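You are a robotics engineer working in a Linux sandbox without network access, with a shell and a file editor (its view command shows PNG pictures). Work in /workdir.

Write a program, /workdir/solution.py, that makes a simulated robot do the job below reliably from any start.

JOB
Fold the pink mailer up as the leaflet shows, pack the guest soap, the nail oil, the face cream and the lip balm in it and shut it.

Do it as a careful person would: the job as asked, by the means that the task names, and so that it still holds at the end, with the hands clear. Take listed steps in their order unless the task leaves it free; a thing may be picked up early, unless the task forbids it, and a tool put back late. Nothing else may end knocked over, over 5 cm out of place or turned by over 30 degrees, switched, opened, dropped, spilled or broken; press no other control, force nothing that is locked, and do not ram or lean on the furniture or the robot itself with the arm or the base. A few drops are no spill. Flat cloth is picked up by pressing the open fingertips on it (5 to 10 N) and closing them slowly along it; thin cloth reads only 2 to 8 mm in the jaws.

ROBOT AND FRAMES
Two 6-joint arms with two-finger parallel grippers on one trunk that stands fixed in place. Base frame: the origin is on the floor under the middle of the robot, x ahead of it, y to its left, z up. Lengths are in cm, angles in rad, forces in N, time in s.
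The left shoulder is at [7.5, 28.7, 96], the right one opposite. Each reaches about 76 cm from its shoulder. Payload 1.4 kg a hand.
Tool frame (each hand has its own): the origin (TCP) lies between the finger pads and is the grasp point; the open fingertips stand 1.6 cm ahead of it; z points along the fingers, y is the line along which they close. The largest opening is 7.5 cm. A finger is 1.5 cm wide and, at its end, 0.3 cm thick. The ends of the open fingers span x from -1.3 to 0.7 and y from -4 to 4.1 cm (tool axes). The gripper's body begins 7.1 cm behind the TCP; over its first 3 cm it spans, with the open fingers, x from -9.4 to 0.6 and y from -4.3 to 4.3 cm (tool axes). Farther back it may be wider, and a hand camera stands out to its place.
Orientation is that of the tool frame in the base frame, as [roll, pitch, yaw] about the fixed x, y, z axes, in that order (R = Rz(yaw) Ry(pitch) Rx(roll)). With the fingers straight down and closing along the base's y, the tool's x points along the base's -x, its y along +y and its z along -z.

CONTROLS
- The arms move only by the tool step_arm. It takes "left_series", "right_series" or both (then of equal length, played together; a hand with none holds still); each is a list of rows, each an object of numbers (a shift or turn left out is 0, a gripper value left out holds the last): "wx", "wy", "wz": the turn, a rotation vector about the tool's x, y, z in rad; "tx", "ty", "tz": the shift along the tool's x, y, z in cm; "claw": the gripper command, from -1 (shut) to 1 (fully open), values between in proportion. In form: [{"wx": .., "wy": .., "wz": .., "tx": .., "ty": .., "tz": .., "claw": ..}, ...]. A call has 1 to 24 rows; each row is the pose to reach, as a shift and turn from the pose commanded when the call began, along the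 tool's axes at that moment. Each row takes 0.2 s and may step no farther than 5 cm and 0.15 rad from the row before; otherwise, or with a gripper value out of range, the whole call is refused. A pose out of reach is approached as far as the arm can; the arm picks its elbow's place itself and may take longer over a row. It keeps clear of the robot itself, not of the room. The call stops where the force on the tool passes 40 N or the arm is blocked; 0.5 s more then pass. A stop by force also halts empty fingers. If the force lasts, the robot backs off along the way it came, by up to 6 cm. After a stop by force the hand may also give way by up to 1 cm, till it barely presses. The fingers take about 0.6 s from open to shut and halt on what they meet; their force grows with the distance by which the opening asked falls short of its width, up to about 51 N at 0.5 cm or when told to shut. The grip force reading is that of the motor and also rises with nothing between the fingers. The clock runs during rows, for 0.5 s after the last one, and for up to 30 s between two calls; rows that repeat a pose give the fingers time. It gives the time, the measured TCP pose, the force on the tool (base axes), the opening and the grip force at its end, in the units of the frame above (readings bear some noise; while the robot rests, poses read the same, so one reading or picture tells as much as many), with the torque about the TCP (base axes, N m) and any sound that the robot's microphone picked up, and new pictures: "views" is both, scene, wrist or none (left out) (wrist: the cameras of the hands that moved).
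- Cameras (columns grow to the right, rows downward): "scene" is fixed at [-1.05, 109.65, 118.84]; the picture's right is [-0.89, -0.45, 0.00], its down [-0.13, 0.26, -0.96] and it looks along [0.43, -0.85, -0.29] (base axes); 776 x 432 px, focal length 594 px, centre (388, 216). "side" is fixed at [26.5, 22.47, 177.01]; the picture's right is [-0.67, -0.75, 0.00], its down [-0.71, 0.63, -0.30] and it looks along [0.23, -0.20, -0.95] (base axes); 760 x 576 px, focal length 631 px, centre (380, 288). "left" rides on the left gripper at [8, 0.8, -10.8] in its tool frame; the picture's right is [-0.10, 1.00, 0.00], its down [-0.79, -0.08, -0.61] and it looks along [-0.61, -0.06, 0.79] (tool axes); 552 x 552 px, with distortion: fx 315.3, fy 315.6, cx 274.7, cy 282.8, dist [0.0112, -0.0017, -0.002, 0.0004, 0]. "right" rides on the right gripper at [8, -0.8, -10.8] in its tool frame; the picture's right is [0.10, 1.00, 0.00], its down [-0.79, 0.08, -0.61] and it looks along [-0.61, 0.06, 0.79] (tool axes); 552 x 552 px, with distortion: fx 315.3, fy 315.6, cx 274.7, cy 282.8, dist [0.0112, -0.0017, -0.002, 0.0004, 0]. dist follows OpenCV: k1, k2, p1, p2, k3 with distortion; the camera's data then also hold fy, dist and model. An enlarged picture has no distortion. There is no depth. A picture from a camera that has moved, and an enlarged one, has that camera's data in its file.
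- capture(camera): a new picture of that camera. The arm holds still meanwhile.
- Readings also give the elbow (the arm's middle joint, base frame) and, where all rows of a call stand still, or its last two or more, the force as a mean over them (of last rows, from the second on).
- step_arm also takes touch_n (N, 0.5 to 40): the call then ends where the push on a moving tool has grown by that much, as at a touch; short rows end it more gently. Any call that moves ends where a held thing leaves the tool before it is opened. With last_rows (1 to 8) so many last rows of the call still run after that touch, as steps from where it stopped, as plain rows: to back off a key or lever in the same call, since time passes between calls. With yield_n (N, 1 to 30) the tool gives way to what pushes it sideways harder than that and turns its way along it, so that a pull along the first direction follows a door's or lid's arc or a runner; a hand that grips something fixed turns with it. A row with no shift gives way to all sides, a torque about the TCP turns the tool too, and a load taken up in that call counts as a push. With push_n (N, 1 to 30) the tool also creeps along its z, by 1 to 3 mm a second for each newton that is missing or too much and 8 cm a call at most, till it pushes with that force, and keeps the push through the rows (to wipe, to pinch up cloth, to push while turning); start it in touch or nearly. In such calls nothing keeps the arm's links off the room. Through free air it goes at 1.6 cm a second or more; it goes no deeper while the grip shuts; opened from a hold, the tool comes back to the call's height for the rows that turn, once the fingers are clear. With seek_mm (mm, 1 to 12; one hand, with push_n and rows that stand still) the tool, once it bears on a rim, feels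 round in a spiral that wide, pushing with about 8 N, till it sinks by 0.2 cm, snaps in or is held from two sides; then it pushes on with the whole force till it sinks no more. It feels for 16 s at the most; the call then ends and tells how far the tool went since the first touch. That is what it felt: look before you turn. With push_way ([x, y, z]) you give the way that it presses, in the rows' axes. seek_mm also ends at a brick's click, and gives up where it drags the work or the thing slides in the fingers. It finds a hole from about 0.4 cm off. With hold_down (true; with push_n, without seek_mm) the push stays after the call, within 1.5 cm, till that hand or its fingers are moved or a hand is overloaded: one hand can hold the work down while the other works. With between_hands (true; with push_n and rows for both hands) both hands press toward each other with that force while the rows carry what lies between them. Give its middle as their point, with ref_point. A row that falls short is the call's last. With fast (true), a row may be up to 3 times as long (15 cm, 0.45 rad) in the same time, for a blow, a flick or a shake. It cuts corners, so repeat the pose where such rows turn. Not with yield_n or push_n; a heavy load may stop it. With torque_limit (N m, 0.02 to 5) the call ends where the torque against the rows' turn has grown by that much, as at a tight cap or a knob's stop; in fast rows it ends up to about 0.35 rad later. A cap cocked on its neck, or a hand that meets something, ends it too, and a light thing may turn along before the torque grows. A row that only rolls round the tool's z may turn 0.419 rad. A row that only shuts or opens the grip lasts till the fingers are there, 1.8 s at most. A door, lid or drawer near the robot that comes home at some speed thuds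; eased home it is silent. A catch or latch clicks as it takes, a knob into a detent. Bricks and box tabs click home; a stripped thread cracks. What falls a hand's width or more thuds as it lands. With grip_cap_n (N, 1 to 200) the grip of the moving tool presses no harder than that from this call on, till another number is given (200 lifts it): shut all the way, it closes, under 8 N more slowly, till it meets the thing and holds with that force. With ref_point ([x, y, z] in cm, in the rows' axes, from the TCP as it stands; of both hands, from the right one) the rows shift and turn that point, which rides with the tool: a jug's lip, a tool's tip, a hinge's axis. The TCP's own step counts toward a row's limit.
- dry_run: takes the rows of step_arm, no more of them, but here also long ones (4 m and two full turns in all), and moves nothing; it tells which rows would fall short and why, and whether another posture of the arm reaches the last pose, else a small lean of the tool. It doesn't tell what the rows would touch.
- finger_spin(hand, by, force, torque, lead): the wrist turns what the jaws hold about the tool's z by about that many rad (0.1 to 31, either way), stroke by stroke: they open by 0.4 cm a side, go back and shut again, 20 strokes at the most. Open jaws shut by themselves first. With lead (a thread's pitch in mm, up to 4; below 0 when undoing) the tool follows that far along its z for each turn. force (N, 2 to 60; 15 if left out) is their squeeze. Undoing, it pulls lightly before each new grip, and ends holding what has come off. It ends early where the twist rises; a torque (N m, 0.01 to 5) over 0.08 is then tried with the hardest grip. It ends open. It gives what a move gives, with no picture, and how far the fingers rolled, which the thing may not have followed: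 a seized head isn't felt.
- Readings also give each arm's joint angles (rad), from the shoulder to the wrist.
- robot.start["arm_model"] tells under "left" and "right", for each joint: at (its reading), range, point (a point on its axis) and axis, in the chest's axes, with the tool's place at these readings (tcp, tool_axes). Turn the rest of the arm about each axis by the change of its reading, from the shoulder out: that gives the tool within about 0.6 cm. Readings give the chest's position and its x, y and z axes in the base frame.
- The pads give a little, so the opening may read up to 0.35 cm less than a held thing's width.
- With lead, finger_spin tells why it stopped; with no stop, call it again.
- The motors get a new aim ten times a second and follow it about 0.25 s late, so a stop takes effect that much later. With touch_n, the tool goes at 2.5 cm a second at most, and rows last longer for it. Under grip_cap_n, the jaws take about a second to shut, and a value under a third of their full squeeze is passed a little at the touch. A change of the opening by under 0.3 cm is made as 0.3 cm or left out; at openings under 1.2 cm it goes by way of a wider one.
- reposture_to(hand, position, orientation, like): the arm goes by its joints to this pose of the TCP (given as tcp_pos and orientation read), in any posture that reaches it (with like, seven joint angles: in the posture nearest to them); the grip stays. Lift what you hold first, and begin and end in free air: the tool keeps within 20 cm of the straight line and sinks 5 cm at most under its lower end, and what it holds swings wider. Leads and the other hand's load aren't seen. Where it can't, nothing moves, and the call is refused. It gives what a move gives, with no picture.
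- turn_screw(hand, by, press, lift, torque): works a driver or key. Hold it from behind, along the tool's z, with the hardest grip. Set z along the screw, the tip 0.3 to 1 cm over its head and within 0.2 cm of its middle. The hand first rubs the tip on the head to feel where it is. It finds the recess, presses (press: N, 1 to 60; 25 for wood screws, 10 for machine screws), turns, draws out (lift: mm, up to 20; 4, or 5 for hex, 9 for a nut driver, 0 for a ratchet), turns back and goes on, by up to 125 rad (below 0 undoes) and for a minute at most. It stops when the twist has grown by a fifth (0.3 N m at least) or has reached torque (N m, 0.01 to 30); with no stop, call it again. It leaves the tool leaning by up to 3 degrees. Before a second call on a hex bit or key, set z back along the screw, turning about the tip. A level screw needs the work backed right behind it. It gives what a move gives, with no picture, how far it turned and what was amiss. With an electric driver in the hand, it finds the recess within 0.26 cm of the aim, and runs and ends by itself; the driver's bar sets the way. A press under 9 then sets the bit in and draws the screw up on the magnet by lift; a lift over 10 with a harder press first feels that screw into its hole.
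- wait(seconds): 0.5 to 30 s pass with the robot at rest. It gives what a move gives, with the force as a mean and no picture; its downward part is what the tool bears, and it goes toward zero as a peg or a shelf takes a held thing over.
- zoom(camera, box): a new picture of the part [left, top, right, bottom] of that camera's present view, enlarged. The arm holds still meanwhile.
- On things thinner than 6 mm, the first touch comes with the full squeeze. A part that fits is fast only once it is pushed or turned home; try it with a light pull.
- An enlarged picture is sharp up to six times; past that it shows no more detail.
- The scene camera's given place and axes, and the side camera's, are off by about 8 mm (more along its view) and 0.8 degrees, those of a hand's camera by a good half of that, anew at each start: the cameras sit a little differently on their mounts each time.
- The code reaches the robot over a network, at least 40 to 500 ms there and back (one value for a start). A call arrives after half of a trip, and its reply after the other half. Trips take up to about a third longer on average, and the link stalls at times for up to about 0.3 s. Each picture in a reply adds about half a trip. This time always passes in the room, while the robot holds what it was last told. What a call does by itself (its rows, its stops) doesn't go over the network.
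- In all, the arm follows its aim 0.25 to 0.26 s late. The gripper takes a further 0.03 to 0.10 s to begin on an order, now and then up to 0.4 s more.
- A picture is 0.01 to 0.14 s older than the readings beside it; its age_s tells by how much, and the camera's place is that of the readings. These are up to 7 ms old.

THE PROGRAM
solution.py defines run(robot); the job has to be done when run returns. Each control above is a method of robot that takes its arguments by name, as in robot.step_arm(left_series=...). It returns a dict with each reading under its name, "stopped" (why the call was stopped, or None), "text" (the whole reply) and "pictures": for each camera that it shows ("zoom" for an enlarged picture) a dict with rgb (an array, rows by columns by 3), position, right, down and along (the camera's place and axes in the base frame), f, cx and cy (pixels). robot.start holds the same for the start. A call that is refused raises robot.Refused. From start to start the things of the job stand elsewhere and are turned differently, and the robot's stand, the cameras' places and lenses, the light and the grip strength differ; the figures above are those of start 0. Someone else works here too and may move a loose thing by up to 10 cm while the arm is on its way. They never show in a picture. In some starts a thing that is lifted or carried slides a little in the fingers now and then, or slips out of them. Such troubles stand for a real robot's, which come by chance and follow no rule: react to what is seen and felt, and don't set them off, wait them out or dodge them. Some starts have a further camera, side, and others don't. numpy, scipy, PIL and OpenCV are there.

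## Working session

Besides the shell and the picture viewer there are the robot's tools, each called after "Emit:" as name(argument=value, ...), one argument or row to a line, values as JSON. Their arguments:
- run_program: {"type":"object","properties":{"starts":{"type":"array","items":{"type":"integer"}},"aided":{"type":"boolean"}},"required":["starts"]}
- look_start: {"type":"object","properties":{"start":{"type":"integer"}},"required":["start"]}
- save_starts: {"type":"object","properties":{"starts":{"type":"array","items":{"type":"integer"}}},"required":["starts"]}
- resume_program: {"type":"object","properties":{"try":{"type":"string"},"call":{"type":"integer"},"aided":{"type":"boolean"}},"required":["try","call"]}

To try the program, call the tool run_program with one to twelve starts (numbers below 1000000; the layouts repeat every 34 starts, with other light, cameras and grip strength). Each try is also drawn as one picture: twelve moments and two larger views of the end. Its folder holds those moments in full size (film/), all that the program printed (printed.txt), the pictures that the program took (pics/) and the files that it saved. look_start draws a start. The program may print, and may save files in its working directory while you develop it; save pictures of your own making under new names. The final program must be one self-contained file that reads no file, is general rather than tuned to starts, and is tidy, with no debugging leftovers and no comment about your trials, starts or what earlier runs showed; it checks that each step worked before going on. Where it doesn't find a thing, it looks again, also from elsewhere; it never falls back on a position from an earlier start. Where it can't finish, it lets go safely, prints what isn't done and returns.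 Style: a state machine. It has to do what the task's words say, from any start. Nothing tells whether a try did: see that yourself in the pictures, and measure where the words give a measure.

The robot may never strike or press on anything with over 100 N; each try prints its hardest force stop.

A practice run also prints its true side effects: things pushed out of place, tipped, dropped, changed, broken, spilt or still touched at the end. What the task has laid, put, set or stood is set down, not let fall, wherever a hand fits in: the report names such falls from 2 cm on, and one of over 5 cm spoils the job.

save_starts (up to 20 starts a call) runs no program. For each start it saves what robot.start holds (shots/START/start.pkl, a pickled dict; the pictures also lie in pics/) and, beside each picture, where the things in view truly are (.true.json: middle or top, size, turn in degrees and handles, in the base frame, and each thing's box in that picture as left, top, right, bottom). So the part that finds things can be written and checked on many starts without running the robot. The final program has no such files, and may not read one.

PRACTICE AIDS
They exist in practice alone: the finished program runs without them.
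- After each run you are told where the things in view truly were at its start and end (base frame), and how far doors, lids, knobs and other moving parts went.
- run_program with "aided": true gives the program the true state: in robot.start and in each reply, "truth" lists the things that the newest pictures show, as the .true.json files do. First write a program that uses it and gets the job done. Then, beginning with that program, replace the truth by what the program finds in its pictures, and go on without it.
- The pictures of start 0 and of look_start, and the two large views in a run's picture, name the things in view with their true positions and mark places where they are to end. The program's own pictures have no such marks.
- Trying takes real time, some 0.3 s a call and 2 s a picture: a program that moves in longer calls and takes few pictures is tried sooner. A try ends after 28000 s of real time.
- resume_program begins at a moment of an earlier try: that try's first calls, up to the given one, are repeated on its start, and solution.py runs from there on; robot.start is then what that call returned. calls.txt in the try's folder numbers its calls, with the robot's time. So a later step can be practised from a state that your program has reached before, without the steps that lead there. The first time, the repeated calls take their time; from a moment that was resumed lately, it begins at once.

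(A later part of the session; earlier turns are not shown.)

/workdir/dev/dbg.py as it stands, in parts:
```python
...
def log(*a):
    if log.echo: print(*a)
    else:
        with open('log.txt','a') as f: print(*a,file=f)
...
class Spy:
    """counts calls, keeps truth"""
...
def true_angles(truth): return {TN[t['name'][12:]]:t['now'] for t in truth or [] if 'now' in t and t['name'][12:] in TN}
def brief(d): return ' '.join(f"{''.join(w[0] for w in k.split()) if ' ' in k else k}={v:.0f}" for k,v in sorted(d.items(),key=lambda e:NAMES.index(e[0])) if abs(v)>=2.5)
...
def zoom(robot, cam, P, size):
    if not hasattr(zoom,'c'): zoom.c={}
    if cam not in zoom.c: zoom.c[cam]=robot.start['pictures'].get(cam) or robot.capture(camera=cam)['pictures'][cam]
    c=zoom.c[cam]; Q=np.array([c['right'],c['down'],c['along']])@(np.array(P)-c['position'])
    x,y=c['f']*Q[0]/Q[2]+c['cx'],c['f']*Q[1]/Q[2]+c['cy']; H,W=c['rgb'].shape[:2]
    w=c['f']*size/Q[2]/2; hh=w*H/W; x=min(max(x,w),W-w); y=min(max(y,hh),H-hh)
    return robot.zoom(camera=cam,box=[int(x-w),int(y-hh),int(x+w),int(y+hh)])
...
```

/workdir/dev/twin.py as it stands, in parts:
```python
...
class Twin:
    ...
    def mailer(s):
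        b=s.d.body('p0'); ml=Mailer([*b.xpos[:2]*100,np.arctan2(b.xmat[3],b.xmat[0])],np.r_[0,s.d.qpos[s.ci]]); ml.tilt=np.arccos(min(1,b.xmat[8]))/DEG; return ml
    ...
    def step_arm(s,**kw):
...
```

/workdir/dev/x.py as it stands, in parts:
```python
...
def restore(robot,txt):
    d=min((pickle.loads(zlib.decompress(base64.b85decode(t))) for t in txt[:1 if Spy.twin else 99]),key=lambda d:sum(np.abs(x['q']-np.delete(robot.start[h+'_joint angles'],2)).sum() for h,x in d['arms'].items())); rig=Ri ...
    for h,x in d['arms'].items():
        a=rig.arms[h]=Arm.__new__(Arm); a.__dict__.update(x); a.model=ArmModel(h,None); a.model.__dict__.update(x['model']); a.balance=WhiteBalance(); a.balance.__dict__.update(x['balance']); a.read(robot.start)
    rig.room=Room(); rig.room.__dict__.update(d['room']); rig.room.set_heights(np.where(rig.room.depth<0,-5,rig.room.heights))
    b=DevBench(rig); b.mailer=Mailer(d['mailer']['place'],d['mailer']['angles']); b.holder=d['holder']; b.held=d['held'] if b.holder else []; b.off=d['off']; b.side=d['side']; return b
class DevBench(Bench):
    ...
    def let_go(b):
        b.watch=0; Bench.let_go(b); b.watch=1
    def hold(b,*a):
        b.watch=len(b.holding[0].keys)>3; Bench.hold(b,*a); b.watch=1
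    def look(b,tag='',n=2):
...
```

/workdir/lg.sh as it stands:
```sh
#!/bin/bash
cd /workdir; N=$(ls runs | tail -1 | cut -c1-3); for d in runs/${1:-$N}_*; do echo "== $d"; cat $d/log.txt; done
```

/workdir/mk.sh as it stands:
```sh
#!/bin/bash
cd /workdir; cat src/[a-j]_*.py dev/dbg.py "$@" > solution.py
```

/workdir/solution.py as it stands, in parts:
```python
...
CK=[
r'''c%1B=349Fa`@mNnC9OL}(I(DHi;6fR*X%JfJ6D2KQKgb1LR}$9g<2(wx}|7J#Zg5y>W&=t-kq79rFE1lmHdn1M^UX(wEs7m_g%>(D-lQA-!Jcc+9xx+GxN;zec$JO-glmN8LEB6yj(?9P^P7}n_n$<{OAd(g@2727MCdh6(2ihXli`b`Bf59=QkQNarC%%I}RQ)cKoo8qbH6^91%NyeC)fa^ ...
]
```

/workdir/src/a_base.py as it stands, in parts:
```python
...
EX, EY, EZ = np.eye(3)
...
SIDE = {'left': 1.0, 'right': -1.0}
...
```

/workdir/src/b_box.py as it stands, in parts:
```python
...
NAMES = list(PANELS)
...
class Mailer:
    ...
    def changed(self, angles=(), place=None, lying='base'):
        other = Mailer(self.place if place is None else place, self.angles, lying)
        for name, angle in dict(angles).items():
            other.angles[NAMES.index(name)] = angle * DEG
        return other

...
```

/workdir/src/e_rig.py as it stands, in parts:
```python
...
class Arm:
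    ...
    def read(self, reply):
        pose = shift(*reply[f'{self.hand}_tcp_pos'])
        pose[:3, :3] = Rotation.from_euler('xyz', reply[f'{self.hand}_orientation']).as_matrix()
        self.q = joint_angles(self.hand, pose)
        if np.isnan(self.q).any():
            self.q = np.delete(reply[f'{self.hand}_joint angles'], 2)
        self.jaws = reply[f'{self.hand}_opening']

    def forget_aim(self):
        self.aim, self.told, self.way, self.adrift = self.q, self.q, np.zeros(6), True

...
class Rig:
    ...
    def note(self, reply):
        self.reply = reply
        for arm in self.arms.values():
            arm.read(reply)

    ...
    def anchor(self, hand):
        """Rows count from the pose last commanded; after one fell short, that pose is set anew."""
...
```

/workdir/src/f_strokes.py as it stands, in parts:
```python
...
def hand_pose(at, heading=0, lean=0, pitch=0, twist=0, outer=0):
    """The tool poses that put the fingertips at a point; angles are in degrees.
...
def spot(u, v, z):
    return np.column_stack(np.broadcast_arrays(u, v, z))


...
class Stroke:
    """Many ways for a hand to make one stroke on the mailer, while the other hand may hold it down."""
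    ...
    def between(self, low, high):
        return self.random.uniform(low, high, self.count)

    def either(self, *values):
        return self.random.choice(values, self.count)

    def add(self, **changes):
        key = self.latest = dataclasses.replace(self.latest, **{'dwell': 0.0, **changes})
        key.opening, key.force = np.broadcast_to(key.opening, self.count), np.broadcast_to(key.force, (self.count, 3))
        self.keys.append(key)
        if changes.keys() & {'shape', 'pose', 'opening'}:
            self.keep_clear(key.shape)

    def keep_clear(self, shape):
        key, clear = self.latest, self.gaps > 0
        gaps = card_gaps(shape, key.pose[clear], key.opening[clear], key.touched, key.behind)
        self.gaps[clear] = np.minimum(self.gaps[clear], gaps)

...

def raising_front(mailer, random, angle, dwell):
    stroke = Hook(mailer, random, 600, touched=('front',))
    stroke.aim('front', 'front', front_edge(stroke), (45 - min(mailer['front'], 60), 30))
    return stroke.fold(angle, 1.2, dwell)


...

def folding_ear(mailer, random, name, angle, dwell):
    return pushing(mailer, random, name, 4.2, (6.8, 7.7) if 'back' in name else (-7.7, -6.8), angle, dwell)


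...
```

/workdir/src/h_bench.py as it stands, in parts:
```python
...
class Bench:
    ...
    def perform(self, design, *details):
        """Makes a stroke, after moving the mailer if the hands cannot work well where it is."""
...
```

```bash
cd /workdir && ./lg.sh 037 | grep '^==\|^--\|^[0-9]*s ' | sed 's/true ([^)]*)//' | cut -c1-110 | awk '/^--/{printf "%s ",$0; next}{print}' | sed 's/folding_ear/ear/; s/raising_/r_/' | grep -v turning | awk '/start(15|18|2)$/{p=1} /start(0|4)$/{p=0} p' | cut -c1-140; cat src/e_rig.py | sed -n 1,125p
```

```text
-- tilting ('right', 60) == runs/037_start15
-- r_front (150, 20) 273s   front=70 back=34 | est  
-- r_front (150, 20) 316s   front=82 | est back=34 lw=3 
-- r_back (152, 20) 373s   lw=8 | est front=80 back=85 
-- ear ('left front ear', 143, 10) 402s   front=78 back=80 lw=8 | est  
444s   front=77 back=80 lfe=86 | est lbe=4 lw=8 
-- ear ('left back ear', 143, 10) 468s   front=74 back=79 lfe=86 lw=8 | est  
510s   front=74 back=75 lfe=86 lbe=81 | est lw=9 
-- ear ('right front ear', 143, 10) 538s   front=72 back=75 lfe=86 lbe=81 | est lw=11 
579s   front=75 back=75 lfe=86 lbe=81 rfe=87 | est lw=11 
-- ear ('right back ear', 143, 10) 617s   front=75 lfe=86 lbe=81 rfe=87 rbe=84 | est back=75 lw=10 
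-- tilting ('left', 60) 648s   front=74 back=74 lfe=86 rfe=87 rbe=83 | est lbe=84 lo=28 lw=11 
-- tilting ('right', 60) 679s   front=74 back=74 lfe=86 lbe=81 lo=28 rfe=86 rbe=83 ro=30 | est li=3 lw=10 
-- r_front (96, 1) 701s   front=74 back=74 lfe=86 rfe=86 rbe=83 ro=29 | est lbe=79 lo=27 li=4 lw=10 
726s   front=77 back=74 lfe=86 lbe=81 lo=27 lw=8 rfe=86 | est rbe=83 ro=29 
-- r_back (96, 1) 753s   front=77 back=73 lfe=86 lbe=80 lo=22 lw=7 rfe=86 rbe=83 ro=28 | est  
-- rolling_side ('left',) 784s   front=76 back=71 lfe=86 rfe=86 rbe=83 ro=28 | est lbe=79 lo=22 lw=10 
825s   front=76 lfe=86 lbe=81 lo=51 lt=28 li=65 rfe=86 rbe=83 ro=28 | est back=73 lw=10 
-- rolling_side ('right',) 886s   front=77 back=76 lfe=86 lbe=81 lo=51 rfe=87 rbe=84 ro=52 rt=30 ri=65 | est lt=29 li=65 lw=10 
== runs/037_start18
-- r_front (150, 20) 231s   front=82 | est back=35 
-- r_back (152, 20) 284s   lw=14 | est front=80 back=87 
-- ear ('left front ear', 143, 10) 316s   front=78 back=80 | est lw=13 
353s   front=77 back=80 lfe=85 | est lw=16 
-- ear ('left back ear', 143, 10) 384s   front=74 back=78 lfe=85 lw=14 | est  
426s   front=74 lfe=85 lbe=82 | est back=76 lw=14 
-- ear ('right front ear', 143, 10) 469s   front=76 back=75 lfe=85 lbe=82 rfe=85 | est lw=14 
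-- ear ('right back ear', 143, 10) 495s   front=76 back=71 lfe=85 lbe=81 lw=14 rfe=85 | est  
518s   front=76 back=69 lfe=85 lbe=81 lw=14 rfe=85 | est  
540s   front=74 back=70 lfe=85 lbe=81 lw=14 rfe=85 | est rw=-3 
580s   front=74 back=70 lfe=85 lbe=81 rfe=85 rbe=86 | est lw=14 rw=-3 
-- tilting ('left', 60) 616s   front=74 back=70 lfe=85 rfe=85 rbe=86 | est lbe=84 lo=29 lw=13 
-- tilting ('right', 60) 641s   front=74 back=70 lfe=85 lbe=81 lo=28 rfe=84 rbe=85 ro=29 | est lw=14 
-- r_front (96, 1) 662s   front=77 back=70 lfe=85 lbe=81 lo=28 rfe=85 ro=29 | est lw=14 rbe=84 
-- r_back (96, 1) 691s   front=77 back=83 lw=14 rfe=85 rbe=85 ro=29 | est lfe=85 lbe=82 lo=24 
-- rolling_side ('left',) 732s   front=81 back=81 lfe=85 lo=51 lt=34 li=68 lw=14 rfe=85 rbe=85 ro=29 | est lbe=82 
-- rolling_side ('right',) 765s   front=79 back=80 lfe=85 li=67 rfe=85 rbe=85 ro=28 | est tuck=-4 lbe=82 lo=51 lt=31 lw=15 
819s   front=81 back=80 lfe=85 lbe=81 lo=47 li=67 rfe=85 ro=50 rt=36 ri=61 | est lt=32 lw=17 rbe=87 
== runs/037_start2
-- r_front (150, 20) 257s   front=81 back=30 | est  
-- r_back (152, 20) 287s   front=79 back=29 | est  
348s   lw=16 | est front=76 back=88 lfe=-3 
-- ear ('left front ear', 143, 10) 378s   front=76 back=82 | est lw=17 
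425s   front=75 back=82 lfe=87 | est lw=18 
-- ear ('left back ear', 143, 10) 457s   front=74 back=80 lfe=87 lw=16 | est  
500s   front=74 back=77 lfe=87 lbe=83 lw=16 | est  
-- ear ('right front ear', 143, 10) 549s   front=73 back=77 lfe=87 lbe=83 rfe=85 | est lw=16 
-- ear ('right back ear', 143, 10) 582s   front=71 back=77 lfe=87 lbe=83 rfe=85 | est lw=15 
620s   front=71 lfe=87 lbe=83 rfe=85 rbe=85 | est back=74 lw=16 
-- tilting ('left', 60) 653s   front=70 back=72 lfe=86 lbe=82 lo=28 rfe=85 rbe=85 | est lw=14 
-- tilting ('right', 60) 678s   front=71 back=72 lfe=86 lbe=82 lo=28 lw=16 rfe=85 | est rbe=88 ro=30 
-- r_front (96, 1) 701s   front=74 back=72 lfe=86 lbe=82 lo=28 rfe=85 rbe=84 ro=29 | est lw=16 ri=3 
-- r_back (96, 1) 728s   front=74 back=84 lw=16 rfe=85 rbe=85 ro=27 | est lfe=86 lbe=82 lo=22 
-- rolling_side ('left',) 767s   front=76 back=78 lfe=86 lbe=83 lo=54 lt=31 li=63 rfe=85 rbe=84 ro=27 | est lw=16 
-- rolling_side ('right',) 803s   front=75 back=74 lfe=86 lo=50 li=60 rfe=85 rbe=84 ro=27 | est lbe=82 lt=33 lw=18 
847s   front=77 back=76 lfe=86 lo=50 rfe=85 rbe=85 ro=51 rt=30 ri=66 | est base=3 lbe=82 lt=33 li=60 lw=15 


# ---------------------------------------------------------------- moving

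class Arm:
    """One arm's model and what it was last told."""

    def __init__(self, hand, start):
        self.hand = hand
        self.read(start)
        picture = start['pictures'][hand]
        camera = shift(*picture['position'])
        camera[:3, :3] = Rotation.from_matrix(np.array([picture[k] for k in ('right', 'down', 'along')]).T).as_matrix()
        self.model = ArmModel(hand, inv(tool_pose(hand, self.q)) @ camera)
        self.balance = WhiteBalance()
        self.lags = [np.array([0.25, 0.84, 0.49, 0.55, 0.46, 0.44]) * DEG]
        self.opening = self.jaws
        self.forget_aim()

    def read(self, reply):
        pose = shift(*reply[f'{self.hand}_tcp_pos'])
        pose[:3, :3] = Rotation.from_euler('xyz', reply[f'{self.hand}_orientation']).as_matrix()
        self.q = joint_angles(self.hand, pose)
        if np.isnan(self.q).any():
            self.q = np.delete(reply[f'{self.hand}_joint angles'], 2)
        self.jaws = reply[f'{self.hand}_opening']

    def forget_aim(self):
        self.aim, self.told, self.way, self.adrift = self.q, self.q, np.zeros(6), True

    @property
    def pose(self):
        return self.model.tool(self.q, self.way)

    def loaded_pose(self, force):
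        return self.model.tool(self.q - UNREAD_GIVE * yielding(self.hand, self.q, force), self.way)

    @property
    def aimed_pose(self):
        return self.model.tool(self.aim)

    def balls(self):
        return arm_balls(self.model, self.q, self.jaws)

    def orders(self, path):
        """The angles to ask for along a path: each joint is led by as much as its friction holds it back."""
        lead = np.median(self.lags, 0) - self.model.errors[ArmModel.BACKLASH]
        orders = []
        for q in path:
            self.way = np.where(np.abs(q - self.aim) > 2e-4, np.sign(q - self.aim), self.way)
            self.aim = q
            orders.append(np.clip(q + lead * self.way, JOINT_LOW + 0.01, JOINT_HIGH - 0.01))
        return np.array(orders)


def strides(poses):
    """The shift and the turn from each pose to the next."""
    six = as_six(inv(poses[:-1]) @ poses[1:])
    return np.linalg.norm(six[:, :3], axis=1), np.linalg.norm(six[:, 3:], axis=1)


def subdivided(rows, counts):
    """The rows after the first, with each step cut into so many equal ones."""
    return np.concatenate([np.linspace(a, b, int(n) + 1)[1:] for a, b, n in zip(rows[:-1], rows[1:], counts)])


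class Rig:
    """Moves the arms along true poses and takes views."""

    def __init__(self, robot):
        self.robot = robot
        self.arms = {hand: Arm(hand, robot.start) for hand in SIDE}
        self.room = Room()
        self.random = np.random.default_rng(0)
        self.reply = robot.start
        self.carrying = False

    def note(self, reply):
        self.reply = reply
        for arm in self.arms.values():
            arm.read(reply)

    def view(self, hand, picture=None):
        arm = self.arms[hand]
        picture = picture or self.robot.capture(camera=hand)['pictures'][hand]
        balls = np.r_[np.c_[arm.balls(), BALL_RADII + 0.35][BEHIND_TIP < 10],
                      np.c_[self.arms[OTHER[hand]].balls(), BALL_RADII + 0.5]]
        return View(picture, arm.balance, hand, arm.q, arm.way, arm.model.camera(arm.q, arm.way), balls)

    def wait(self, seconds):
        self.note(self.robot.wait(seconds=float(seconds)))

    def play(self, paths):
        """Runs paths of rows (six joint angles and the opening), one for each hand that moves."""
        length, orders = max(len(path) for path in paths.values()), {}
        for hand, path in paths.items():
            path = np.asarray(path)[np.minimum(np.arange(length), len(path) - 1)]
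            if joint_room(path[:, :6]).min() < -0.03:
                raise Trouble(f'the {hand} arm cannot reach')
            orders[hand] = np.c_[self.arms[hand].orders(path[:, :6]), path[:, 6]]
        while any(len(rows) for rows in orders.values()):
            orders = self.step(orders)

    def step(self, orders):
        """Makes one call out of the first of these orders and returns those that are left."""
        orders = {hand: np.r_[[[*self.arms[hand].told, self.arms[hand].opening]], rows] for hand, rows in orders.items()}
        far, turned = np.max([strides(tool_pose(hand, rows[:, :6])) for hand, rows in orders.items()], 0)
        orders = {hand: subdivided(rows, np.ceil(np.maximum(far / 4.6, turned / 0.14) + 1e-6)) for hand, rows in orders.items()}
        series, done = {}, 24
        for hand, rows in orders.items():
            arm, rows = self.arms[hand], rows[:done]
            moves = as_six(inv(tool_pose(hand, arm.told)) @ tool_pose(hand, rows[:, :6]))
            claws = np.clip(2 * rows[:, 6] / WIDE - 1, -1, 1)
            series[f'{hand}_series'] = [dict(zip(('tx', 'ty', 'tz', 'wx', 'wy', 'wz', 'claw'), map(float, row)))
                                        for row in np.c_[moves, claws]]
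            arm.told, arm.opening = rows[-1, :6], rows[-1, 6]
        self.note(self.robot.step_arm(**series))
        if self.reply['stopped'] or 'hand out of reach' in self.reply['text']:
            for hand in orders:
                self.arms[hand].forget_aim()
            lost_touch = re.search(r'row (\d+).*held thing left', self.reply['stopped'] or '')
            if self.carrying or not lost_touch:
                raise Trouble(f'a move was cut short: {self.reply["stopped"] or "out of reach"}')
            done = int(lost_touch[1])
        return {hand: rows[done:] for hand, rows in orders.items()}
```

View /workdir/pics/grip2.png

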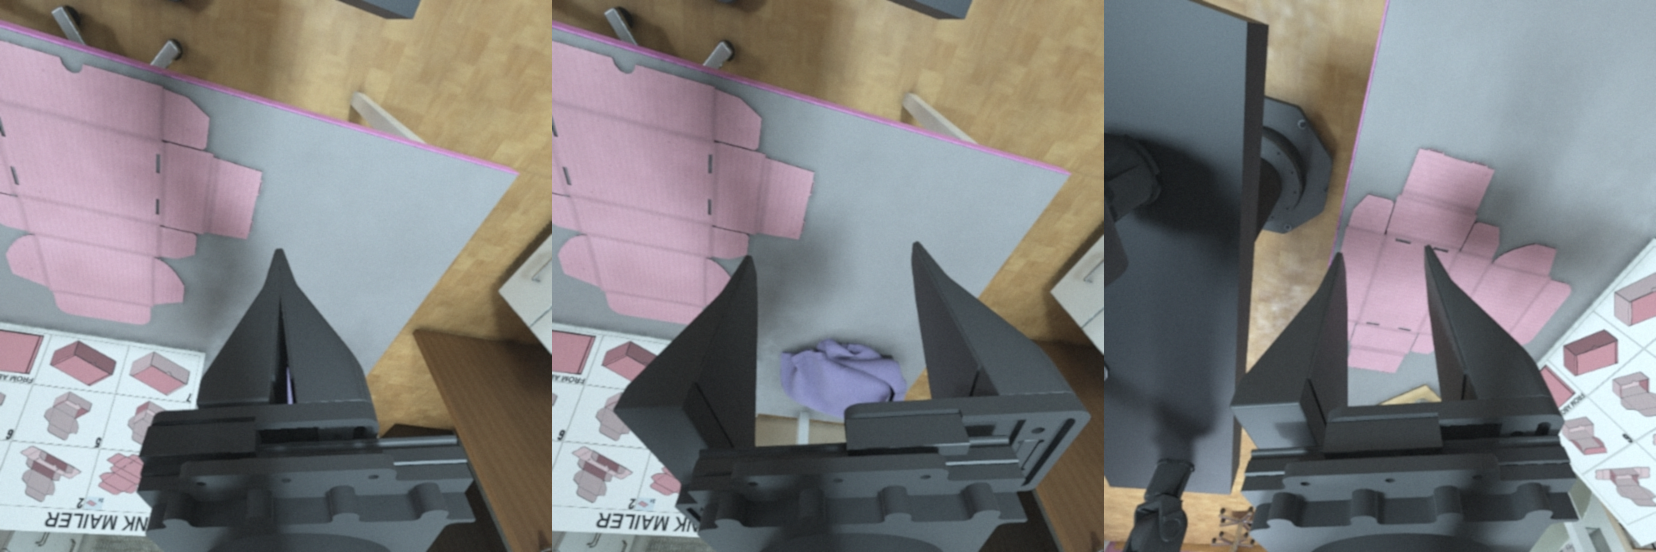

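```bash
cd /workdir
sed -n 125,200p src/e_rig.py; cat dev/dbg.py | cut -c1-260; cat rs.sh; sed -n 356,364p runs/038_start18/calls.txt | cut -c1-200
```

```text
        return {hand: rows[done:] for hand, rows in orders.items()}

    def clearance(self, hand, q, opening, mailer=None):
        """For each posture, the smallest gap to the room, the other arm and the card."""
        balls = arm_balls(self.arms[hand].model, q, opening)
        gap = np.min([self.room.gaps(balls).min(-1), body_gap(balls), gap_between(balls, self.arms[OTHER[hand]].balls()) - 1.5], 0)
        if mailer is not None:
            gap = np.minimum(gap, (mailer.distance(balls) - BALL_RADII).min(-1))
        return gap

    def detour(self, hand, ends, size):
        """Random postures between two ends: the hand draws back from each, and swings out by about this much."""
        model = self.arms[hand].model
        up, back = self.random.uniform(0, [[8], [10]], (2, 2)) * self.random.integers(0, 2, (2, 2))
        drawn = shift(z=up) @ model.tool(ends) @ shift(z=-back)
        near = model.joints(drawn)
        far = model.joints(shift(*size * (self.random.normal(0, 6, (2, 3)) + [-5, 3 * SIDE[hand], 7]).T) @ drawn)
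        far = far + self.random.uniform(0, 0.4) * (far[::-1] - far) * self.random.integers(0, 2, (2, 1))
        vias = np.r_[near[:1], far, near[1:]]
        return np.r_[ends[:1], np.clip(vias[np.isfinite(vias).all(1)], JOINT_LOW + 0.06, JOINT_HIGH - 0.06), ends[1:]]

    def route(self, hand, goal, opening, mailer=None, margin=1.5):
        """A path of joint angles through free air to the goal."""
        if joint_room(goal) < 0:
            raise Trouble(f'the {hand} arm cannot reach')
        ends = np.array([self.arms[hand].aim, goal])
        end_gaps = self.clearance(hand, ends, opening, mailer)
        best, shortest, attempts = None, np.inf, 1500
        for attempt in itertools.takewhile(lambda count: count < attempts, itertools.count()):
            stops = self.detour(hand, ends, self.random.uniform(0, min(0.4 + attempt / 40, 1.8))) if attempt else ends
            fine = np.r_[stops[:1], subdivided(stops, [12] * (len(stops) - 1))]
            far, turned = strides(tool_pose(hand, fine))
            time = np.r_[0, np.cumsum(np.maximum(far / 3.0, turned / 0.11) + 1e-6)]
            if time[-1] < shortest:
                ticks = np.linspace(0, time[-1], 2 * int(np.ceil(time[-1])) + 1)
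                path = np.array([np.interp(ticks, time, column) for column in fine.T]).T
                needed = np.minimum(margin, np.minimum(end_gaps[0] + 0.3 * ticks, end_gaps[1] + 0.3 * ticks[::-1]) - 0.3)
                if (self.clearance(hand, path, opening, mailer) >= needed).all():
                    best, shortest, attempts = path[2::2], time[-1], min(attempts, attempt + 25 * bool(attempt))
        if best is None:
            raise Trouble(f'the {hand} arm finds no free way')
        return best

    def travel(self, hand, goal, opening=None, mailer=None, margin=1.5):
        opening = self.arms[hand].opening if opening is None else opening
        path = self.route(hand, goal, opening, mailer, margin)
        path = np.r_[path, path[-1:]]
        self.play({hand: np.c_[path, np.full(len(path), opening)]})
        self.anchor(hand)

    def anchor(self, hand):
        """Rows count from the pose last commanded; after one fell short, that pose is set anew."""
        arm = self.arms[hand]
        if arm.adrift:
            pose = tool_pose(hand, arm.told)
            with contextlib.suppress(self.robot.Refused):
                self.note(self.robot.reposture_to(
                    hand=hand, position=pose[:3, 3].tolist(), like=np.insert(arm.told, 2, 0).tolist(),
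                    orientation=Rotation.from_matrix(pose[:3, :3]).as_euler('xyz').tolist()))
                arm.adrift = False

    def viewpoints(self, hand, target, distances, mailer=None, margin=4.0, count=1500):
        """Free postures from which the hand's camera sees the target over the fingers."""
        model = self.arms[hand].model
        bearing = np.arctan2(target[1] - 30 * SIDE[hand], target[0] - 6)
        pitch, lean, roll = self.random.uniform([-60, -40, -100], [25, 40, 100], (count, 3)).T * DEG
        tools = turn(EZ, bearing) @ turn(EY, pitch) @ turn(EX, lean) @ turn(EZ, roll) @ DOWN
        sight = self.random.uniform(*distances, (count, 1)) * unit(np.array([0, -0.25, 1]))
        aimed = apply(tools @ model.camera_mount, sight[:, None])[:, 0]
        q = model.joints(shift(*(target - aimed).T) @ tools)
        q = q[ease(q) > 0.1]
        return q[self.clearance(hand, q, WIDE, mailer) > margin]

import pickle
np.set_printoptions(precision=2, suppress=True, linewidth=200)
def log(*a):
    if log.echo: print(*a)
    else:
        with open('log.txt','a') as f: print(*a,file=f)
log.echo=False
class Spy:
    """counts calls, keeps truth"""
    def __init__(s, robot): s.r=robot; s.start=robot.start; s.n=0; s.truth=robot.start.get('truth'); s.Refused=robot.Refused; s.t=0
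    def __getattr__(s, k):
        f=getattr(s.r,k)
        def g(**kw):
            s.n+=1; r=f(**kw)
            if r.get('pictures'): s.truth=r.get('truth')
            s.t=r.get('time_s',s.t)
            for l in r['text'].split('\n'):
                if any(w in l.lower() for w in ('sound','heard','click','thud','short')): log('   [call',s.n,']',l[:200])
            return r
        return g
_view=Rig.view
def _saving_view(self, hand, picture=None):
    picture = picture or self.robot.capture(camera=hand)['pictures'][hand]
    v=_view(self,hand,picture); p=dict(picture); p['rgb']=cv2.imencode('.jpg',p['rgb'],[cv2.IMWRITE_JPEG_QUALITY,97,cv2.IMWRITE_JPEG_SAMPLING_FACTOR,cv2.IMWRITE_JPEG_SAMPLING_FACTOR_444])[1]
    if not getattr(self.robot,'twin',0) == 1:
        pickle.dump(dict(pic=p,hand=hand,q=v.q,way=v.way,pose=v.pose,own=self.arms[hand].balls(),other=self.arms[OTHER[hand]].balls(),counts=self.arms[hand].balance.counts,truth=self.robot.truth,jaws=self.arms[hand].jaws),open(f'view{self.robot.n:03d}{hand[0]}
    return v
Rig.view=_saving_view
Spy.twin=0
def true_place(truth):
    T={t['name']:t for t in truth or []}
    if 'pink mailer' not in T: return None
    m=T['pink mailer']; A=[];B=[]
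    for n,p in (('front wall',(-5.68,0)),('back wall',(5.68,0)),('right outer wall',(0,-9.33)),('left outer wall',(0,9.33))):
        if 'pink mailer '+n in T: A.append(complex(*p)); B.append(complex(*T['pink mailer '+n]['pivot'][:2]))
    if len(A)<2: return np.array([*m['centre'][:2],wrap((m['yaw']+90)*DEG)])
    A=np.array(A+[0]);B=np.array(B+[complex(*m['centre'][:2])]); yaw=np.angle(((B-B.mean())*np.conj(A-A.mean())).sum()); c=B.mean()-A.mean()*np.exp(1j*yaw)
    return np.array([c.real,c.imag,yaw])
TN={'front wall':'front','back wall':'back','lid':'lid','tuck flap':'tuck'}
for _s in SIDE: TN.update({f'{_s} front ear':f'{_s} front ear',f'{_s} back ear':f'{_s} back ear',f'{_s} outer wall':f'{_s} outer',f'{_s} wall top':f'{_s} top',f'{_s} inner wall':f'{_s} inner',f'{_s} lid wing':f'{_s} wing'})
def true_angles(truth): return {TN[t['name'][12:]]:t['now'] for t in truth or [] if 'now' in t and t['name'][12:] in TN}
def brief(d): return ' '.join(f"{''.join(w[0] for w in k.split()) if ' ' in k else k}={v:.0f}" for k,v in sorted(d.items(),key=lambda e:NAMES.index(e[0])) if abs(v)>=2.5)
def pp(p): return 'None' if p is None else f'({p[0]:.2f} {p[1]:.2f} {p[2]/DEG:.1f})'
def zoom(robot, cam, P, size):
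    if not hasattr(zoom,'c'): zoom.c={}
    if cam not in zoom.c: zoom.c[cam]=robot.start['pictures'].get(cam) or robot.capture(camera=cam)['pictures'][cam]
    c=zoom.c[cam]; Q=np.array([c['right'],c['down'],c['along']])@(np.array(P)-c['position'])
    x,y=c['f']*Q[0]/Q[2]+c['cx'],c['f']*Q[1]/Q[2]+c['cy']; H,W=c['rgb'].shape[:2]
    w=c['f']*size/Q[2]/2; hh=w*H/W; x=min(max(x,w),W-w); y=min(max(y,hh),H-hh)
    return robot.zoom(camera=cam,box=[int(x-w),int(y-hh),int(x+w),int(y+hh)])
def hzoom(rig,h,P,size):
    a=rig.arms[h]; c=rig.robot.start['pictures'].get(h) or dict(f=315,cx=276,cy=276); Q=apply(inv(a.model.camera(a.q,a.way)),np.array([P]))[0]
    x,y=c['f']*Q[0]/Q[2]+c['cx'],c['f']*Q[1]/Q[2]+c['cy']; w=c['f']*size/Q[2]/2; x,y=np.clip([x,y],w,552-w)
    return rig.robot.zoom(camera=h,box=[int(x-w),int(y-w),int(x+w),int(y+w)])

def pose_text(P): return f"{np.round((P@[0,0,TIP,1])[:3],1).tolist()} up{np.round(-P[:3,2]*10).astype(int).tolist()} cam{np.round(P[:3,0]*10).astype(int).tolist()}".replace(', ',',')
def plan_text(st,p): return f"   plan {p.hand} {p.score:.2f} {pose_text(st.keys[1].pose[p.way])}"+('' if p.hold is None else f" hold {pose_text(p.hold[0].latest.pose[p.hold[1]])} {p.hold[0].latest.opening[p.hold[1]]:.1f}")
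#!/bin/bash
# ./rs.sh "RUN:CALL RUN:CALL" file...   builds a solution.py that resumes from one of these checkpoints
cd /workdir; L=$1; shift; ./mk.sh dev/x.py "$@"; echo "CK=[" >> solution.py
for k in $L; do echo "r'''$(cat runs/${k%:*}/ck$(printf %03d ${k#*:}).txt)'''," >> solution.py; done; echo "]" >> solution.py
356 781.9 s zoom
357 782.9 s step_arm
358 783.0 s zoom
359 784.2 s step_arm
360 784.3 s zoom
361 785.7 s step_arm
362 785.8 s zoom
363 787.9 s wait
364 790.7 s step_arm
```

```bash
cd /workdir && cat > dev/f8.py <<'E'
def main(robot):
    robot=Spy(robot)
    def go(tag,rows,**k):
        r=robot.step_arm(right_series=rows,**k); T=zoom(robot,'scene',[41,14,79],60)['truth']
        log(robot.n,tag,brief(true_angles(T)),np.round(r['right_tcp_pos'],2),r['right_wrist_force'],r['right_opening'],r['right_finger_force'],r['stopped'])
    def z(d,n): return [dict(tz=d*(i+1)/n) for i in range(n)]
    go('close',[dict(claw=-1)]*8,grip_cap_n=6)
    for i in range(5): go('down',z(1,4))
    go('up',z(-5,8))
    go('open',[dict(claw=-.55)]*5)
    go('open',[dict(claw=0)]*5)
E
./mk.sh dev/x.py dev/f8.py
```

```text
(no output)
```

Emit:
resume_program(
  try="038_start18",
  call=360,
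  aided=true,
)

```text
start 18: the program ran to its end; ended at 801 s after 19 calls; force stops 0; side effects: gift is still touched; gift left back ear is still touched; gift right inner is still touched; gift left inner is still touched; picture: runs/039_start18/film.png
truly, at the start (base frame, cm): pink mailer middle [33.6, 25.7, 74.1], turned -81.0 degrees; guest soap middle [31.3, -7.9, 75.6], turned 0.0 degrees; pink mailer inside top [34.0, 25.8, 74.3], turned -81.0 degrees; nail oil middle [39.7, -17.9, 75.8], turned 0.0 degrees; face cream middle [40.0, -7.9, 75.9], turned 0.0 degrees; lip balm middle [31.0, -17.9, 75.4], turned 0.0 degrees; pink mailer right outer wall middle [35.5, 13.6, 74.1], turned to -0.0 degrees (shut 90.0, open 0.0); pink mailer right wall top middle [36.1, 10.4, 74.1], turned to 0.0 degrees (shut 90.0, open 0.0); pink mailer right back ear middle [43.7, 15.7, 74.1], turned to 0.0 degrees (shut 90.0, open 0.0); pink mailer right front ear middle [27.1, 13.0, 74.1], turned to -0.0 degrees (shut 90.0, open 0.0); pink mailer back wall middle [42.1, 27.1, 74.1], turned to -0.0 degrees (shut 90.0, open 0.0); pink mailer front wall middle [25.2, 24.4, 74.1], turned to 0.0 degrees (shut 90.0, open 0.0); gift goods board middle [35.5, -12.9, 74.3], turned 0.0 degrees; pink mailer right inner wall middle [36.6, 7.3, 74.1], turned to 0.0 degrees (shut 90.0, open 0.0); pink mailer right lid wing middle [52.1, 18.2, 74.1], turned to 0.0 degrees (shut 90.0, open 0.0); pink mailer lid middle [50.3, 28.4, 74.1], turned to -0.0 degrees (shut 90.0, open 0.0)
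truly, at the end (base frame, cm): pink mailer middle [42.4, 14.8, 74.5], turned -96.0 degrees; guest soap middle [31.3, -7.9, 75.6], turned 0.0 degrees; pink mailer inside top [42.8, 14.8, 74.6], turned -96.0 degrees; nail oil middle [39.7, -17.9, 75.8], turned 0.0 degrees; face cream middle [40.0, -7.9, 75.9], turned 0.0 degrees; lip balm middle [31.0, -17.9, 75.4], turned 0.0 degrees; pink mailer right outer wall middle [41.4, 5.6, 77.7], turned to 88.8 degrees (shut 90.0, open 0.0); pink mailer right inner wall middle [41.6, 7.0, 78.1], turned to 98.1 degrees (shut 90.0, open 0.0); pink mailer right front ear middle [38.0, 6.3, 77.8], turned to 89.3 degrees (shut 90.0, open 0.0); pink mailer left inner wall middle [43.9, 29.0, 76.6], turned to 120.0 degrees (shut 90.0, open 0.0); pink mailer left back ear middle [47.6, 25.3, 76.9], turned to 40.0 degrees (shut 90.0, open 0.0); pink mailer right wall top middle [41.5, 5.9, 80.7], turned to 65.8 degrees (shut 90.0, open 0.0); pink mailer right back ear middle [44.6, 5.6, 77.5], turned to 89.4 degrees (shut 90.0, open 0.0); pink mailer left outer wall middle [43.7, 27.0, 74.1], turned to 1.9 degrees (shut 90.0, open 0.0); pink mailer left wall top middle [44.1, 30.2, 74.2], turned to 2.1 degrees (shut 90.0, open 0.0); pink mailer left front ear middle [39.9, 24.4, 77.2], turned to 85.3 degrees (shut 90.0, open 0.0)
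truly, parts that move: pink mailer right outer wall turns from 90 (shut) to 0 (open) degrees: -0 at the start, -0 to 90.9 on the way, 88.8 at the end; pink mailer right wall top turns from 90 (shut) to 0 (open) degrees: 0 at the start, 0 to 80.7 on the way, 65.8 at the end; pink mailer right back ear turns from 90 (shut) to 0 (open) degrees: 0 at the start, 0 to 97.1 on the way, 89.4 at the end; pink mailer right front ear turns from 90 (shut) to 0 (open) degrees: -0 at the start, -0 to 95.8 on the way, 89.3 at the end; pink mailer back wall turns from 90 (shut) to 0 (open) degrees: -0 at the start, -0 to 79.3 on the way, 79.3 at the end; pink mailer front wall turns from 90 (shut) to 0 (open) degrees: 0 at the start, 0 to 84.7 on the way, 82.5 at the end; pink mailer right inner wall turns from 90 (shut) to 0 (open) degrees: 0 at the start, 0 to 113 on the way, 98.1 at the end; pink mailer right lid wing turns from 90 (shut) to 0 (open) degrees: 0 at the start, 0 to 0 on the way, -0 at the end
```

```bash
cd /workdir; ./lg.sh | cut -c1-220
```

```text
== runs/039_start18
3 close lfe=85 lbe=41 lt=9 li=114 rfe=91 rbe=90 ro=90 rt=74 ri=96 [39.01  7.7  77.86] [-0.3, -1.2, 1.2] 1.91 4.3 None
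5 down lfe=85 lbe=41 lt=9 li=114 rfe=91 rbe=90 ro=90 rt=74 ri=96 [39.12  7.56 77.57] [-1.8, -2.1, 3.0] 1.91 5.1 None
7 down lfe=85 lbe=39 lt=9 li=114 rfe=90 rbe=91 ro=90 rt=73 ri=97 [39.43  7.4  77.12] [-4.6, -5.5, 4.0] 1.93 7.3 None
9 down lfe=85 lbe=39 lt=9 li=114 rfe=91 rbe=91 ro=90 rt=72 ri=99 [39.6   7.28 76.93] [-5.8, -5.0, 6.9] 1.93 6.3 None
11 down lfe=85 lbe=39 lt=9 li=114 rfe=91 rbe=93 ro=90 rt=71 ri=100 [39.75  7.23 76.73] [-6.7, -5.0, 9.4] 1.96 7.4 None
13 down lfe=85 lbe=39 lt=9 li=114 rfe=91 rbe=92 ro=90 rt=70 ri=103 [40.29  7.13 76.11] [-5.8, -4.7, 10.7] 1.91 4.5 None
15 up lfe=85 lbe=40 li=120 rfe=90 rbe=90 ro=90 rt=67 ri=113 [39.87  7.22 77.09] [4.9, 1.4, -0.2] 0.99 23.9 None
17 open lfe=85 lbe=40 li=120 rfe=89 rbe=90 ro=90 rt=67 ri=107 [39.46  7.51 77.13] [2.7, 2.0, 0.7] 1.66 0.6 None
19 open lfe=85 lbe=40 li=120 rfe=89 rbe=89 ro=89 rt=66 ri=98 [39.31  7.36 77.09] [1.5, 0.3, 0.3] 3.75 0.2 None
```

```bash
cd /workdir && python - <<'E'
s=open('dev/f8.py').read()
s=s[:s.index("    go('close'")]+'''    def c(o,n=4): return [dict(claw=2*o/7.5-1)]*n
    go('close',c(.9,6))
    for i in range(6): go('down',z(1,3))
    go('up',z(-5,8))
    go('open',c(2))
    go('open',c(5))
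    go('up',z(-8,8))
'''
open('dev/f8.py','w').write(s)
E
./mk.sh dev/x.py dev/f8.py
```

```text
(no output)
```

Emit:
resume_program(
  try="038_start18",
  call=360,
  aided=true,
)

```text
start 18: the program ran to its end; ended at 803 s after 23 calls; force stops 0; side effects: gift left back ear is still touched; gift left inner is still touched; picture: runs/040_start18/film.png
truly, at the start (base frame, cm): pink mailer middle [33.6, 25.7, 74.1], turned -81.0 degrees; guest soap middle [31.3, -7.9, 75.6], turned 0.0 degrees; pink mailer inside top [34.0, 25.8, 74.3], turned -81.0 degrees; nail oil middle [39.7, -17.9, 75.8], turned 0.0 degrees; face cream middle [40.0, -7.9, 75.9], turned 0.0 degrees; lip balm middle [31.0, -17.9, 75.4], turned 0.0 degrees; pink mailer right outer wall middle [35.5, 13.6, 74.1], turned to -0.0 degrees (shut 90.0, open 0.0); pink mailer right wall top middle [36.1, 10.4, 74.1], turned to 0.0 degrees (shut 90.0, open 0.0); pink mailer right back ear middle [43.7, 15.7, 74.1], turned to 0.0 degrees (shut 90.0, open 0.0); pink mailer right front ear middle [27.1, 13.0, 74.1], turned to -0.0 degrees (shut 90.0, open 0.0); pink mailer back wall middle [42.1, 27.1, 74.1], turned to -0.0 degrees (shut 90.0, open 0.0); pink mailer front wall middle [25.2, 24.4, 74.1], turned to 0.0 degrees (shut 90.0, open 0.0); gift goods board middle [35.5, -12.9, 74.3], turned 0.0 degrees; pink mailer right inner wall middle [36.6, 7.3, 74.1], turned to 0.0 degrees (shut 90.0, open 0.0); pink mailer right lid wing middle [52.1, 18.2, 74.1], turned to 0.0 degrees (shut 90.0, open 0.0); pink mailer lid middle [50.3, 28.4, 74.1], turned to -0.0 degrees (shut 90.0, open 0.0)
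truly, at the end (base frame, cm): pink mailer middle [43.0, 15.0, 74.2], turned -94.0 degrees; guest soap middle [31.3, -7.9, 75.6], turned 0.0 degrees; pink mailer inside top [43.4, 14.9, 74.3], turned -94.0 degrees; nail oil middle [39.7, -17.9, 75.8], turned 0.0 degrees; face cream middle [40.0, -7.9, 75.9], turned 0.0 degrees; lip balm middle [31.0, -17.9, 75.4], turned 0.0 degrees; pink mailer left inner wall middle [44.0, 29.2, 76.7], turned to 113.5 degrees (shut 90.0, open 0.0); pink mailer left back ear middle [47.8, 25.6, 76.9], turned to 39.3 degrees (shut 90.0, open 0.0); pink mailer right front ear middle [38.8, 6.2, 77.3], turned to 89.5 degrees (shut 90.0, open 0.0); pink mailer left outer wall middle [43.8, 27.2, 74.1], turned to 0.2 degrees (shut 90.0, open 0.0); pink mailer right wall top middle [42.3, 6.0, 80.1], turned to 74.0 degrees (shut 90.0, open 0.0); pink mailer left wall top middle [44.1, 30.4, 74.2], turned to 9.4 degrees (shut 90.0, open 0.0); pink mailer left front ear middle [40.1, 24.4, 77.2], turned to 85.3 degrees (shut 90.0, open 0.0); pink mailer left lid wing middle [48.7, 24.9, 85.5], turned to 14.0 degrees (shut 90.0, open 0.0); pink mailer right inner wall middle [42.4, 6.4, 77.4], turned to 105.1 degrees (shut 90.0, open 0.0); pink mailer right outer wall middle [42.3, 5.7, 77.1], turned to 89.7 degrees (shut 90.0, open 0.0)
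truly, parts that move: pink mailer right outer wall turns from 90 (shut) to 0 (open) degrees: -0 at the start, -0 to 90.5 on the way, 89.7 at the end; pink mailer right wall top turns from 90 (shut) to 0 (open) degrees: 0 at the start, 0 to 80.7 on the way, 74 at the end; pink mailer right back ear turns from 90 (shut) to 0 (open) degrees: 0 at the start, 0 to 0 on the way, 0 at the end; pink mailer right front ear turns from 90 (shut) to 0 (open) degrees: -0 at the start, -0 to 90.1 on the way, 89.5 at the end; pink mailer back wall turns from 90 (shut) to 0 (open) degrees: -0 at the start, -0 to -0 on the way, -0 at the end; pink mailer front wall turns from 90 (shut) to 0 (open) degrees: 0 at the start, 0 to 0 on the way, 0 at the end; pink mailer right inner wall turns from 90 (shut) to 0 (open) degrees: 0 at the start, 0 to 110.9 on the way, 105.1 at the end; pink mailer right lid wing turns from 90 (shut) to 0 (open) degrees: 0 at the start, 0 to 0 on the way, 0 at the end
```

```bash
cd /workdir; ./lg.sh | cut -c1-220
```

```text
== runs/040_start18
3 close lfe=85 lbe=41 lt=9 li=114 lw=14 rfe=90 ro=90 rt=69 ri=111 [38.97  7.36 77.85] [0.5, -0.6, 2.5] 0.94 16.4 None
5 down lfe=85 lbe=41 lt=9 li=114 lw=14 rfe=90 ro=90 rt=69 ri=111 [39.12  7.2  77.75] [-2.2, -2.9, 4.7] 0.94 16.5 None
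7 down lfe=85 lbe=40 lt=11 li=112 lw=14 rfe=90 ro=90 rt=72 ri=109 [39.46  7.07 77.24] [-3.5, -4.2, 5.1] 1.03 10.5 None
9 down lfe=85 lbe=39 lt=12 li=111 lw=14 rfe=90 ro=90 rt=74 ri=106 [39.78  6.92 76.92] [-4.9, -5.8, 9.6] 1.15 15.4 None
11 down lfe=85 lbe=39 lt=12 li=111 lw=14 rfe=90 ro=90 rt=75 ri=106 [40.09  6.9  76.83] [-5.9, -7.6, 13.1] 1.15 22.4 None
13 down lfe=85 lbe=39 lt=12 li=111 lw=14 rfe=90 ro=90 rt=75 ri=105 [40.36  6.88 76.79] [-8.0, -7.7, 14.7] 1.15 23.3 None
15 down lfe=85 lbe=39 lt=12 li=111 lw=14 rfe=90 ro=90 rt=76 ri=104 [40.82  6.92 76.7 ] [-11.4, -11.5, 18.0] 1.2 24.8 None
17 up lfe=85 lbe=39 lt=10 li=113 lw=14 rfe=90 ro=90 rt=75 ri=105 [40.39  7.29 77.17] [2.5, -0.7, 4.5] 1.08 17.9 None
19 open lfe=85 lbe=39 lt=10 li=113 lw=14 rfe=90 ro=90 rt=74 ri=105 [39.43  7.41 76.7 ] [0.4, 0.9, 0.9] 2.07 0.1 None
21 open lfe=85 lbe=39 lt=10 li=113 lw=14 rfe=90 ro=90 rt=74 ri=105 [39.39  7.34 76.65] [1.5, 0.9, 0.4] 4.97 0.0 None
23 up lfe=85 lbe=39 lt=9 li=114 lw=14 rfe=90 ro=90 rt=74 ri=105 [35.86  7.76 82.6 ] [1.3, 1.3, -0.4] 4.97 0.0 None
```

```bash
cd /workdir
cat > dev/f8.py <<'E'
def holding_ridge(work, side):
    stroke = Stroke(work.mailer, work.random, 800, touched=[name for name in NAMES if side in name and 'wing' not in name], behind=4, pace=0.7)
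    u, lean, pitch, heading = stroke.between(-1.5, 1.5), 0, stroke.between(-25, 25), stroke.either(-90, 90)
    stroke.costs += np.abs(pitch) / 60
    opening = stroke.between(2, 5)
    for height in (3, 0):
        stroke.add(pose=hand_pose(spot(u, SIDE[side] * 8.8, 6.25 + height), heading, lean, pitch), opening=opening)
    stroke.add(force=-19 * EZ, pace=1.3)
    for key in work.keys[::2]:
        stroke.keep_clear(key.shape)
    return stroke
def onridge(design,side):
    def d(*a):
        st=design(*a); st.holding=lambda: holding_ridge(st,side); return st
    d.__name__=design.__name__; return d
def main(robot):
    b=restore(robot,CK); r=b.rig.robot
    if not Spy.twin:
        r.step_arm(left_series=[dict(tz=-i,claw=-.2) for i in range(1,13)])
        b.rig.note(r.step_arm(right_series=[dict(tz=-i) for i in range(1,4)]))
        for h,a in b.rig.arms.items(): a.forget_aim(); a.opening=a.jaws; b.rig.anchor(h)
    b.mailer=b.mailer.changed({'front':82,'back':79,'right outer':90,'right top':74,'right inner':105,'right back ear':90,'right front ear':90,'left outer':40,'left top':30,'left inner':70})
    b.look(n=1)
    for d,a in ((raising_back,93),(raising_front,93),(raising_back,93)):
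        try: b.perform(onridge(d,'right'),a,4)
        except Trouble as t: log('TROUBLE',t)
        b.let_go(); b.look(n=1)
    log(b.rig.reply['text'])
E
sed -i 's/b.watch=len(b.holding\[0\].keys)>3; Bench.hold/Bench.hold/' dev/x.py
./rs.sh "037_start18:284" dev/f8.py
```

```text
(no output)
```

Emit:
resume_program(
  try="040_start18",
  call=383,
  aided=true,
)

```text
start 18: the program ran to its end; ended at 888 s after 50 calls; force stops 0; side effects: none; picture: runs/041_start18/film.png
truly, at the start (base frame, cm): pink mailer middle [33.6, 25.7, 74.1], turned -81.0 degrees; guest soap middle [31.3, -7.9, 75.6], turned 0.0 degrees; pink mailer inside top [34.0, 25.8, 74.3], turned -81.0 degrees; nail oil middle [39.7, -17.9, 75.8], turned 0.0 degrees; face cream middle [40.0, -7.9, 75.9], turned 0.0 degrees; lip balm middle [31.0, -17.9, 75.4], turned 0.0 degrees; pink mailer right outer wall middle [35.5, 13.6, 74.1], turned to -0.0 degrees (shut 90.0, open 0.0); pink mailer right wall top middle [36.1, 10.4, 74.1], turned to 0.0 degrees (shut 90.0, open 0.0); pink mailer right back ear middle [43.7, 15.7, 74.1], turned to 0.0 degrees (shut 90.0, open 0.0); pink mailer right front ear middle [27.1, 13.0, 74.1], turned to -0.0 degrees (shut 90.0, open 0.0); pink mailer back wall middle [42.1, 27.1, 74.1], turned to -0.0 degrees (shut 90.0, open 0.0); pink mailer front wall middle [25.2, 24.4, 74.1], turned to 0.0 degrees (shut 90.0, open 0.0); gift goods board middle [35.5, -12.9, 74.3], turned 0.0 degrees; pink mailer right inner wall middle [36.6, 7.3, 74.1], turned to 0.0 degrees (shut 90.0, open 0.0); pink mailer right lid wing middle [52.1, 18.2, 74.1], turned to 0.0 degrees (shut 90.0, open 0.0); pink mailer lid middle [50.3, 28.4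, 74.1], turned to -0.0 degrees (shut 90.0, open 0.0)
truly, at the end (base frame, cm): pink mailer middle [36.8, 13.6, 74.1], turned -76.0 degrees; guest soap middle [31.3, -7.9, 75.6], turned 0.0 degrees; pink mailer inside top [37.2, 13.7, 74.3], turned -76.0 degrees; nail oil middle [39.7, -17.9, 75.8], turned 0.0 degrees; face cream middle [40.0, -7.9, 75.9], turned 0.0 degrees; lip balm middle [31.0, -17.9, 75.4], turned 0.0 degrees; pink mailer right wall top middle [39.0, 4.9, 80.0], turned to 84.3 degrees (shut 90.0, open 0.0); pink mailer right lid wing middle [44.4, 4.8, 85.5], turned to 0.0 degrees (shut 90.0, open 0.0); pink mailer right inner wall middle [38.9, 5.2, 77.2], turned to 94.9 degrees (shut 90.0, open 0.0); pink mailer right outer wall middle [39.0, 4.5, 77.1], turned to 89.5 degrees (shut 90.0, open 0.0); pink mailer right front ear middle [35.8, 4.1, 77.0], turned to 89.5 degrees (shut 90.0, open 0.0); pink mailer lid middle [42.0, 14.9, 85.4], turned to 1.4 degrees (shut 90.0, open 0.0); pink mailer front wall middle [31.3, 12.3, 77.0], turned to 87.9 degrees (shut 90.0, open 0.0); pink mailer back wall middle [42.3, 15.0, 77.1], turned to 91.1 degrees (shut 90.0, open 0.0); pink mailer tuck flap middle [41.7, 14.8, 93.5], turned to 0.1 degrees (shut 90.0, open 0.0); pink mailer left lid wing middle [39.1, 24.7, 85.5], turned to 14.2 degrees (shut 90.0, open 0.0)
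truly, parts that move: pink mailer right outer wall turns from 90 (shut) to 0 (open) degrees: -0 at the start, -0 to 90.5 on the way, 89.5 at the end; pink mailer right wall top turns from 90 (shut) to 0 (open) degrees: 0 at the start, 0 to 84.3 on the way, 84.3 at the end; pink mailer right back ear turns from 90 (shut) to 0 (open) degrees: 0 at the start, 0 to 89.5 on the way, 89.5 at the end; pink mailer right front ear turns from 90 (shut) to 0 (open) degrees: -0 at the start, -0 to 90.1 on the way, 89.5 at the end; pink mailer back wall turns from 90 (shut) to 0 (open) degrees: -0 at the start, -0 to 91.1 on the way, 91.1 at the end; pink mailer front wall turns from 90 (shut) to 0 (open) degrees: 0 at the start, 0 to 88.5 on the way, 87.9 at the end; pink mailer right inner wall turns from 90 (shut) to 0 (open) degrees: 0 at the start, 0 to 110.9 on the way, 94.9 at the end; pink mailer right lid wing turns from 90 (shut) to 0 (open) degrees: 0 at the start, 0 to 0 on the way, 0 at the end
```

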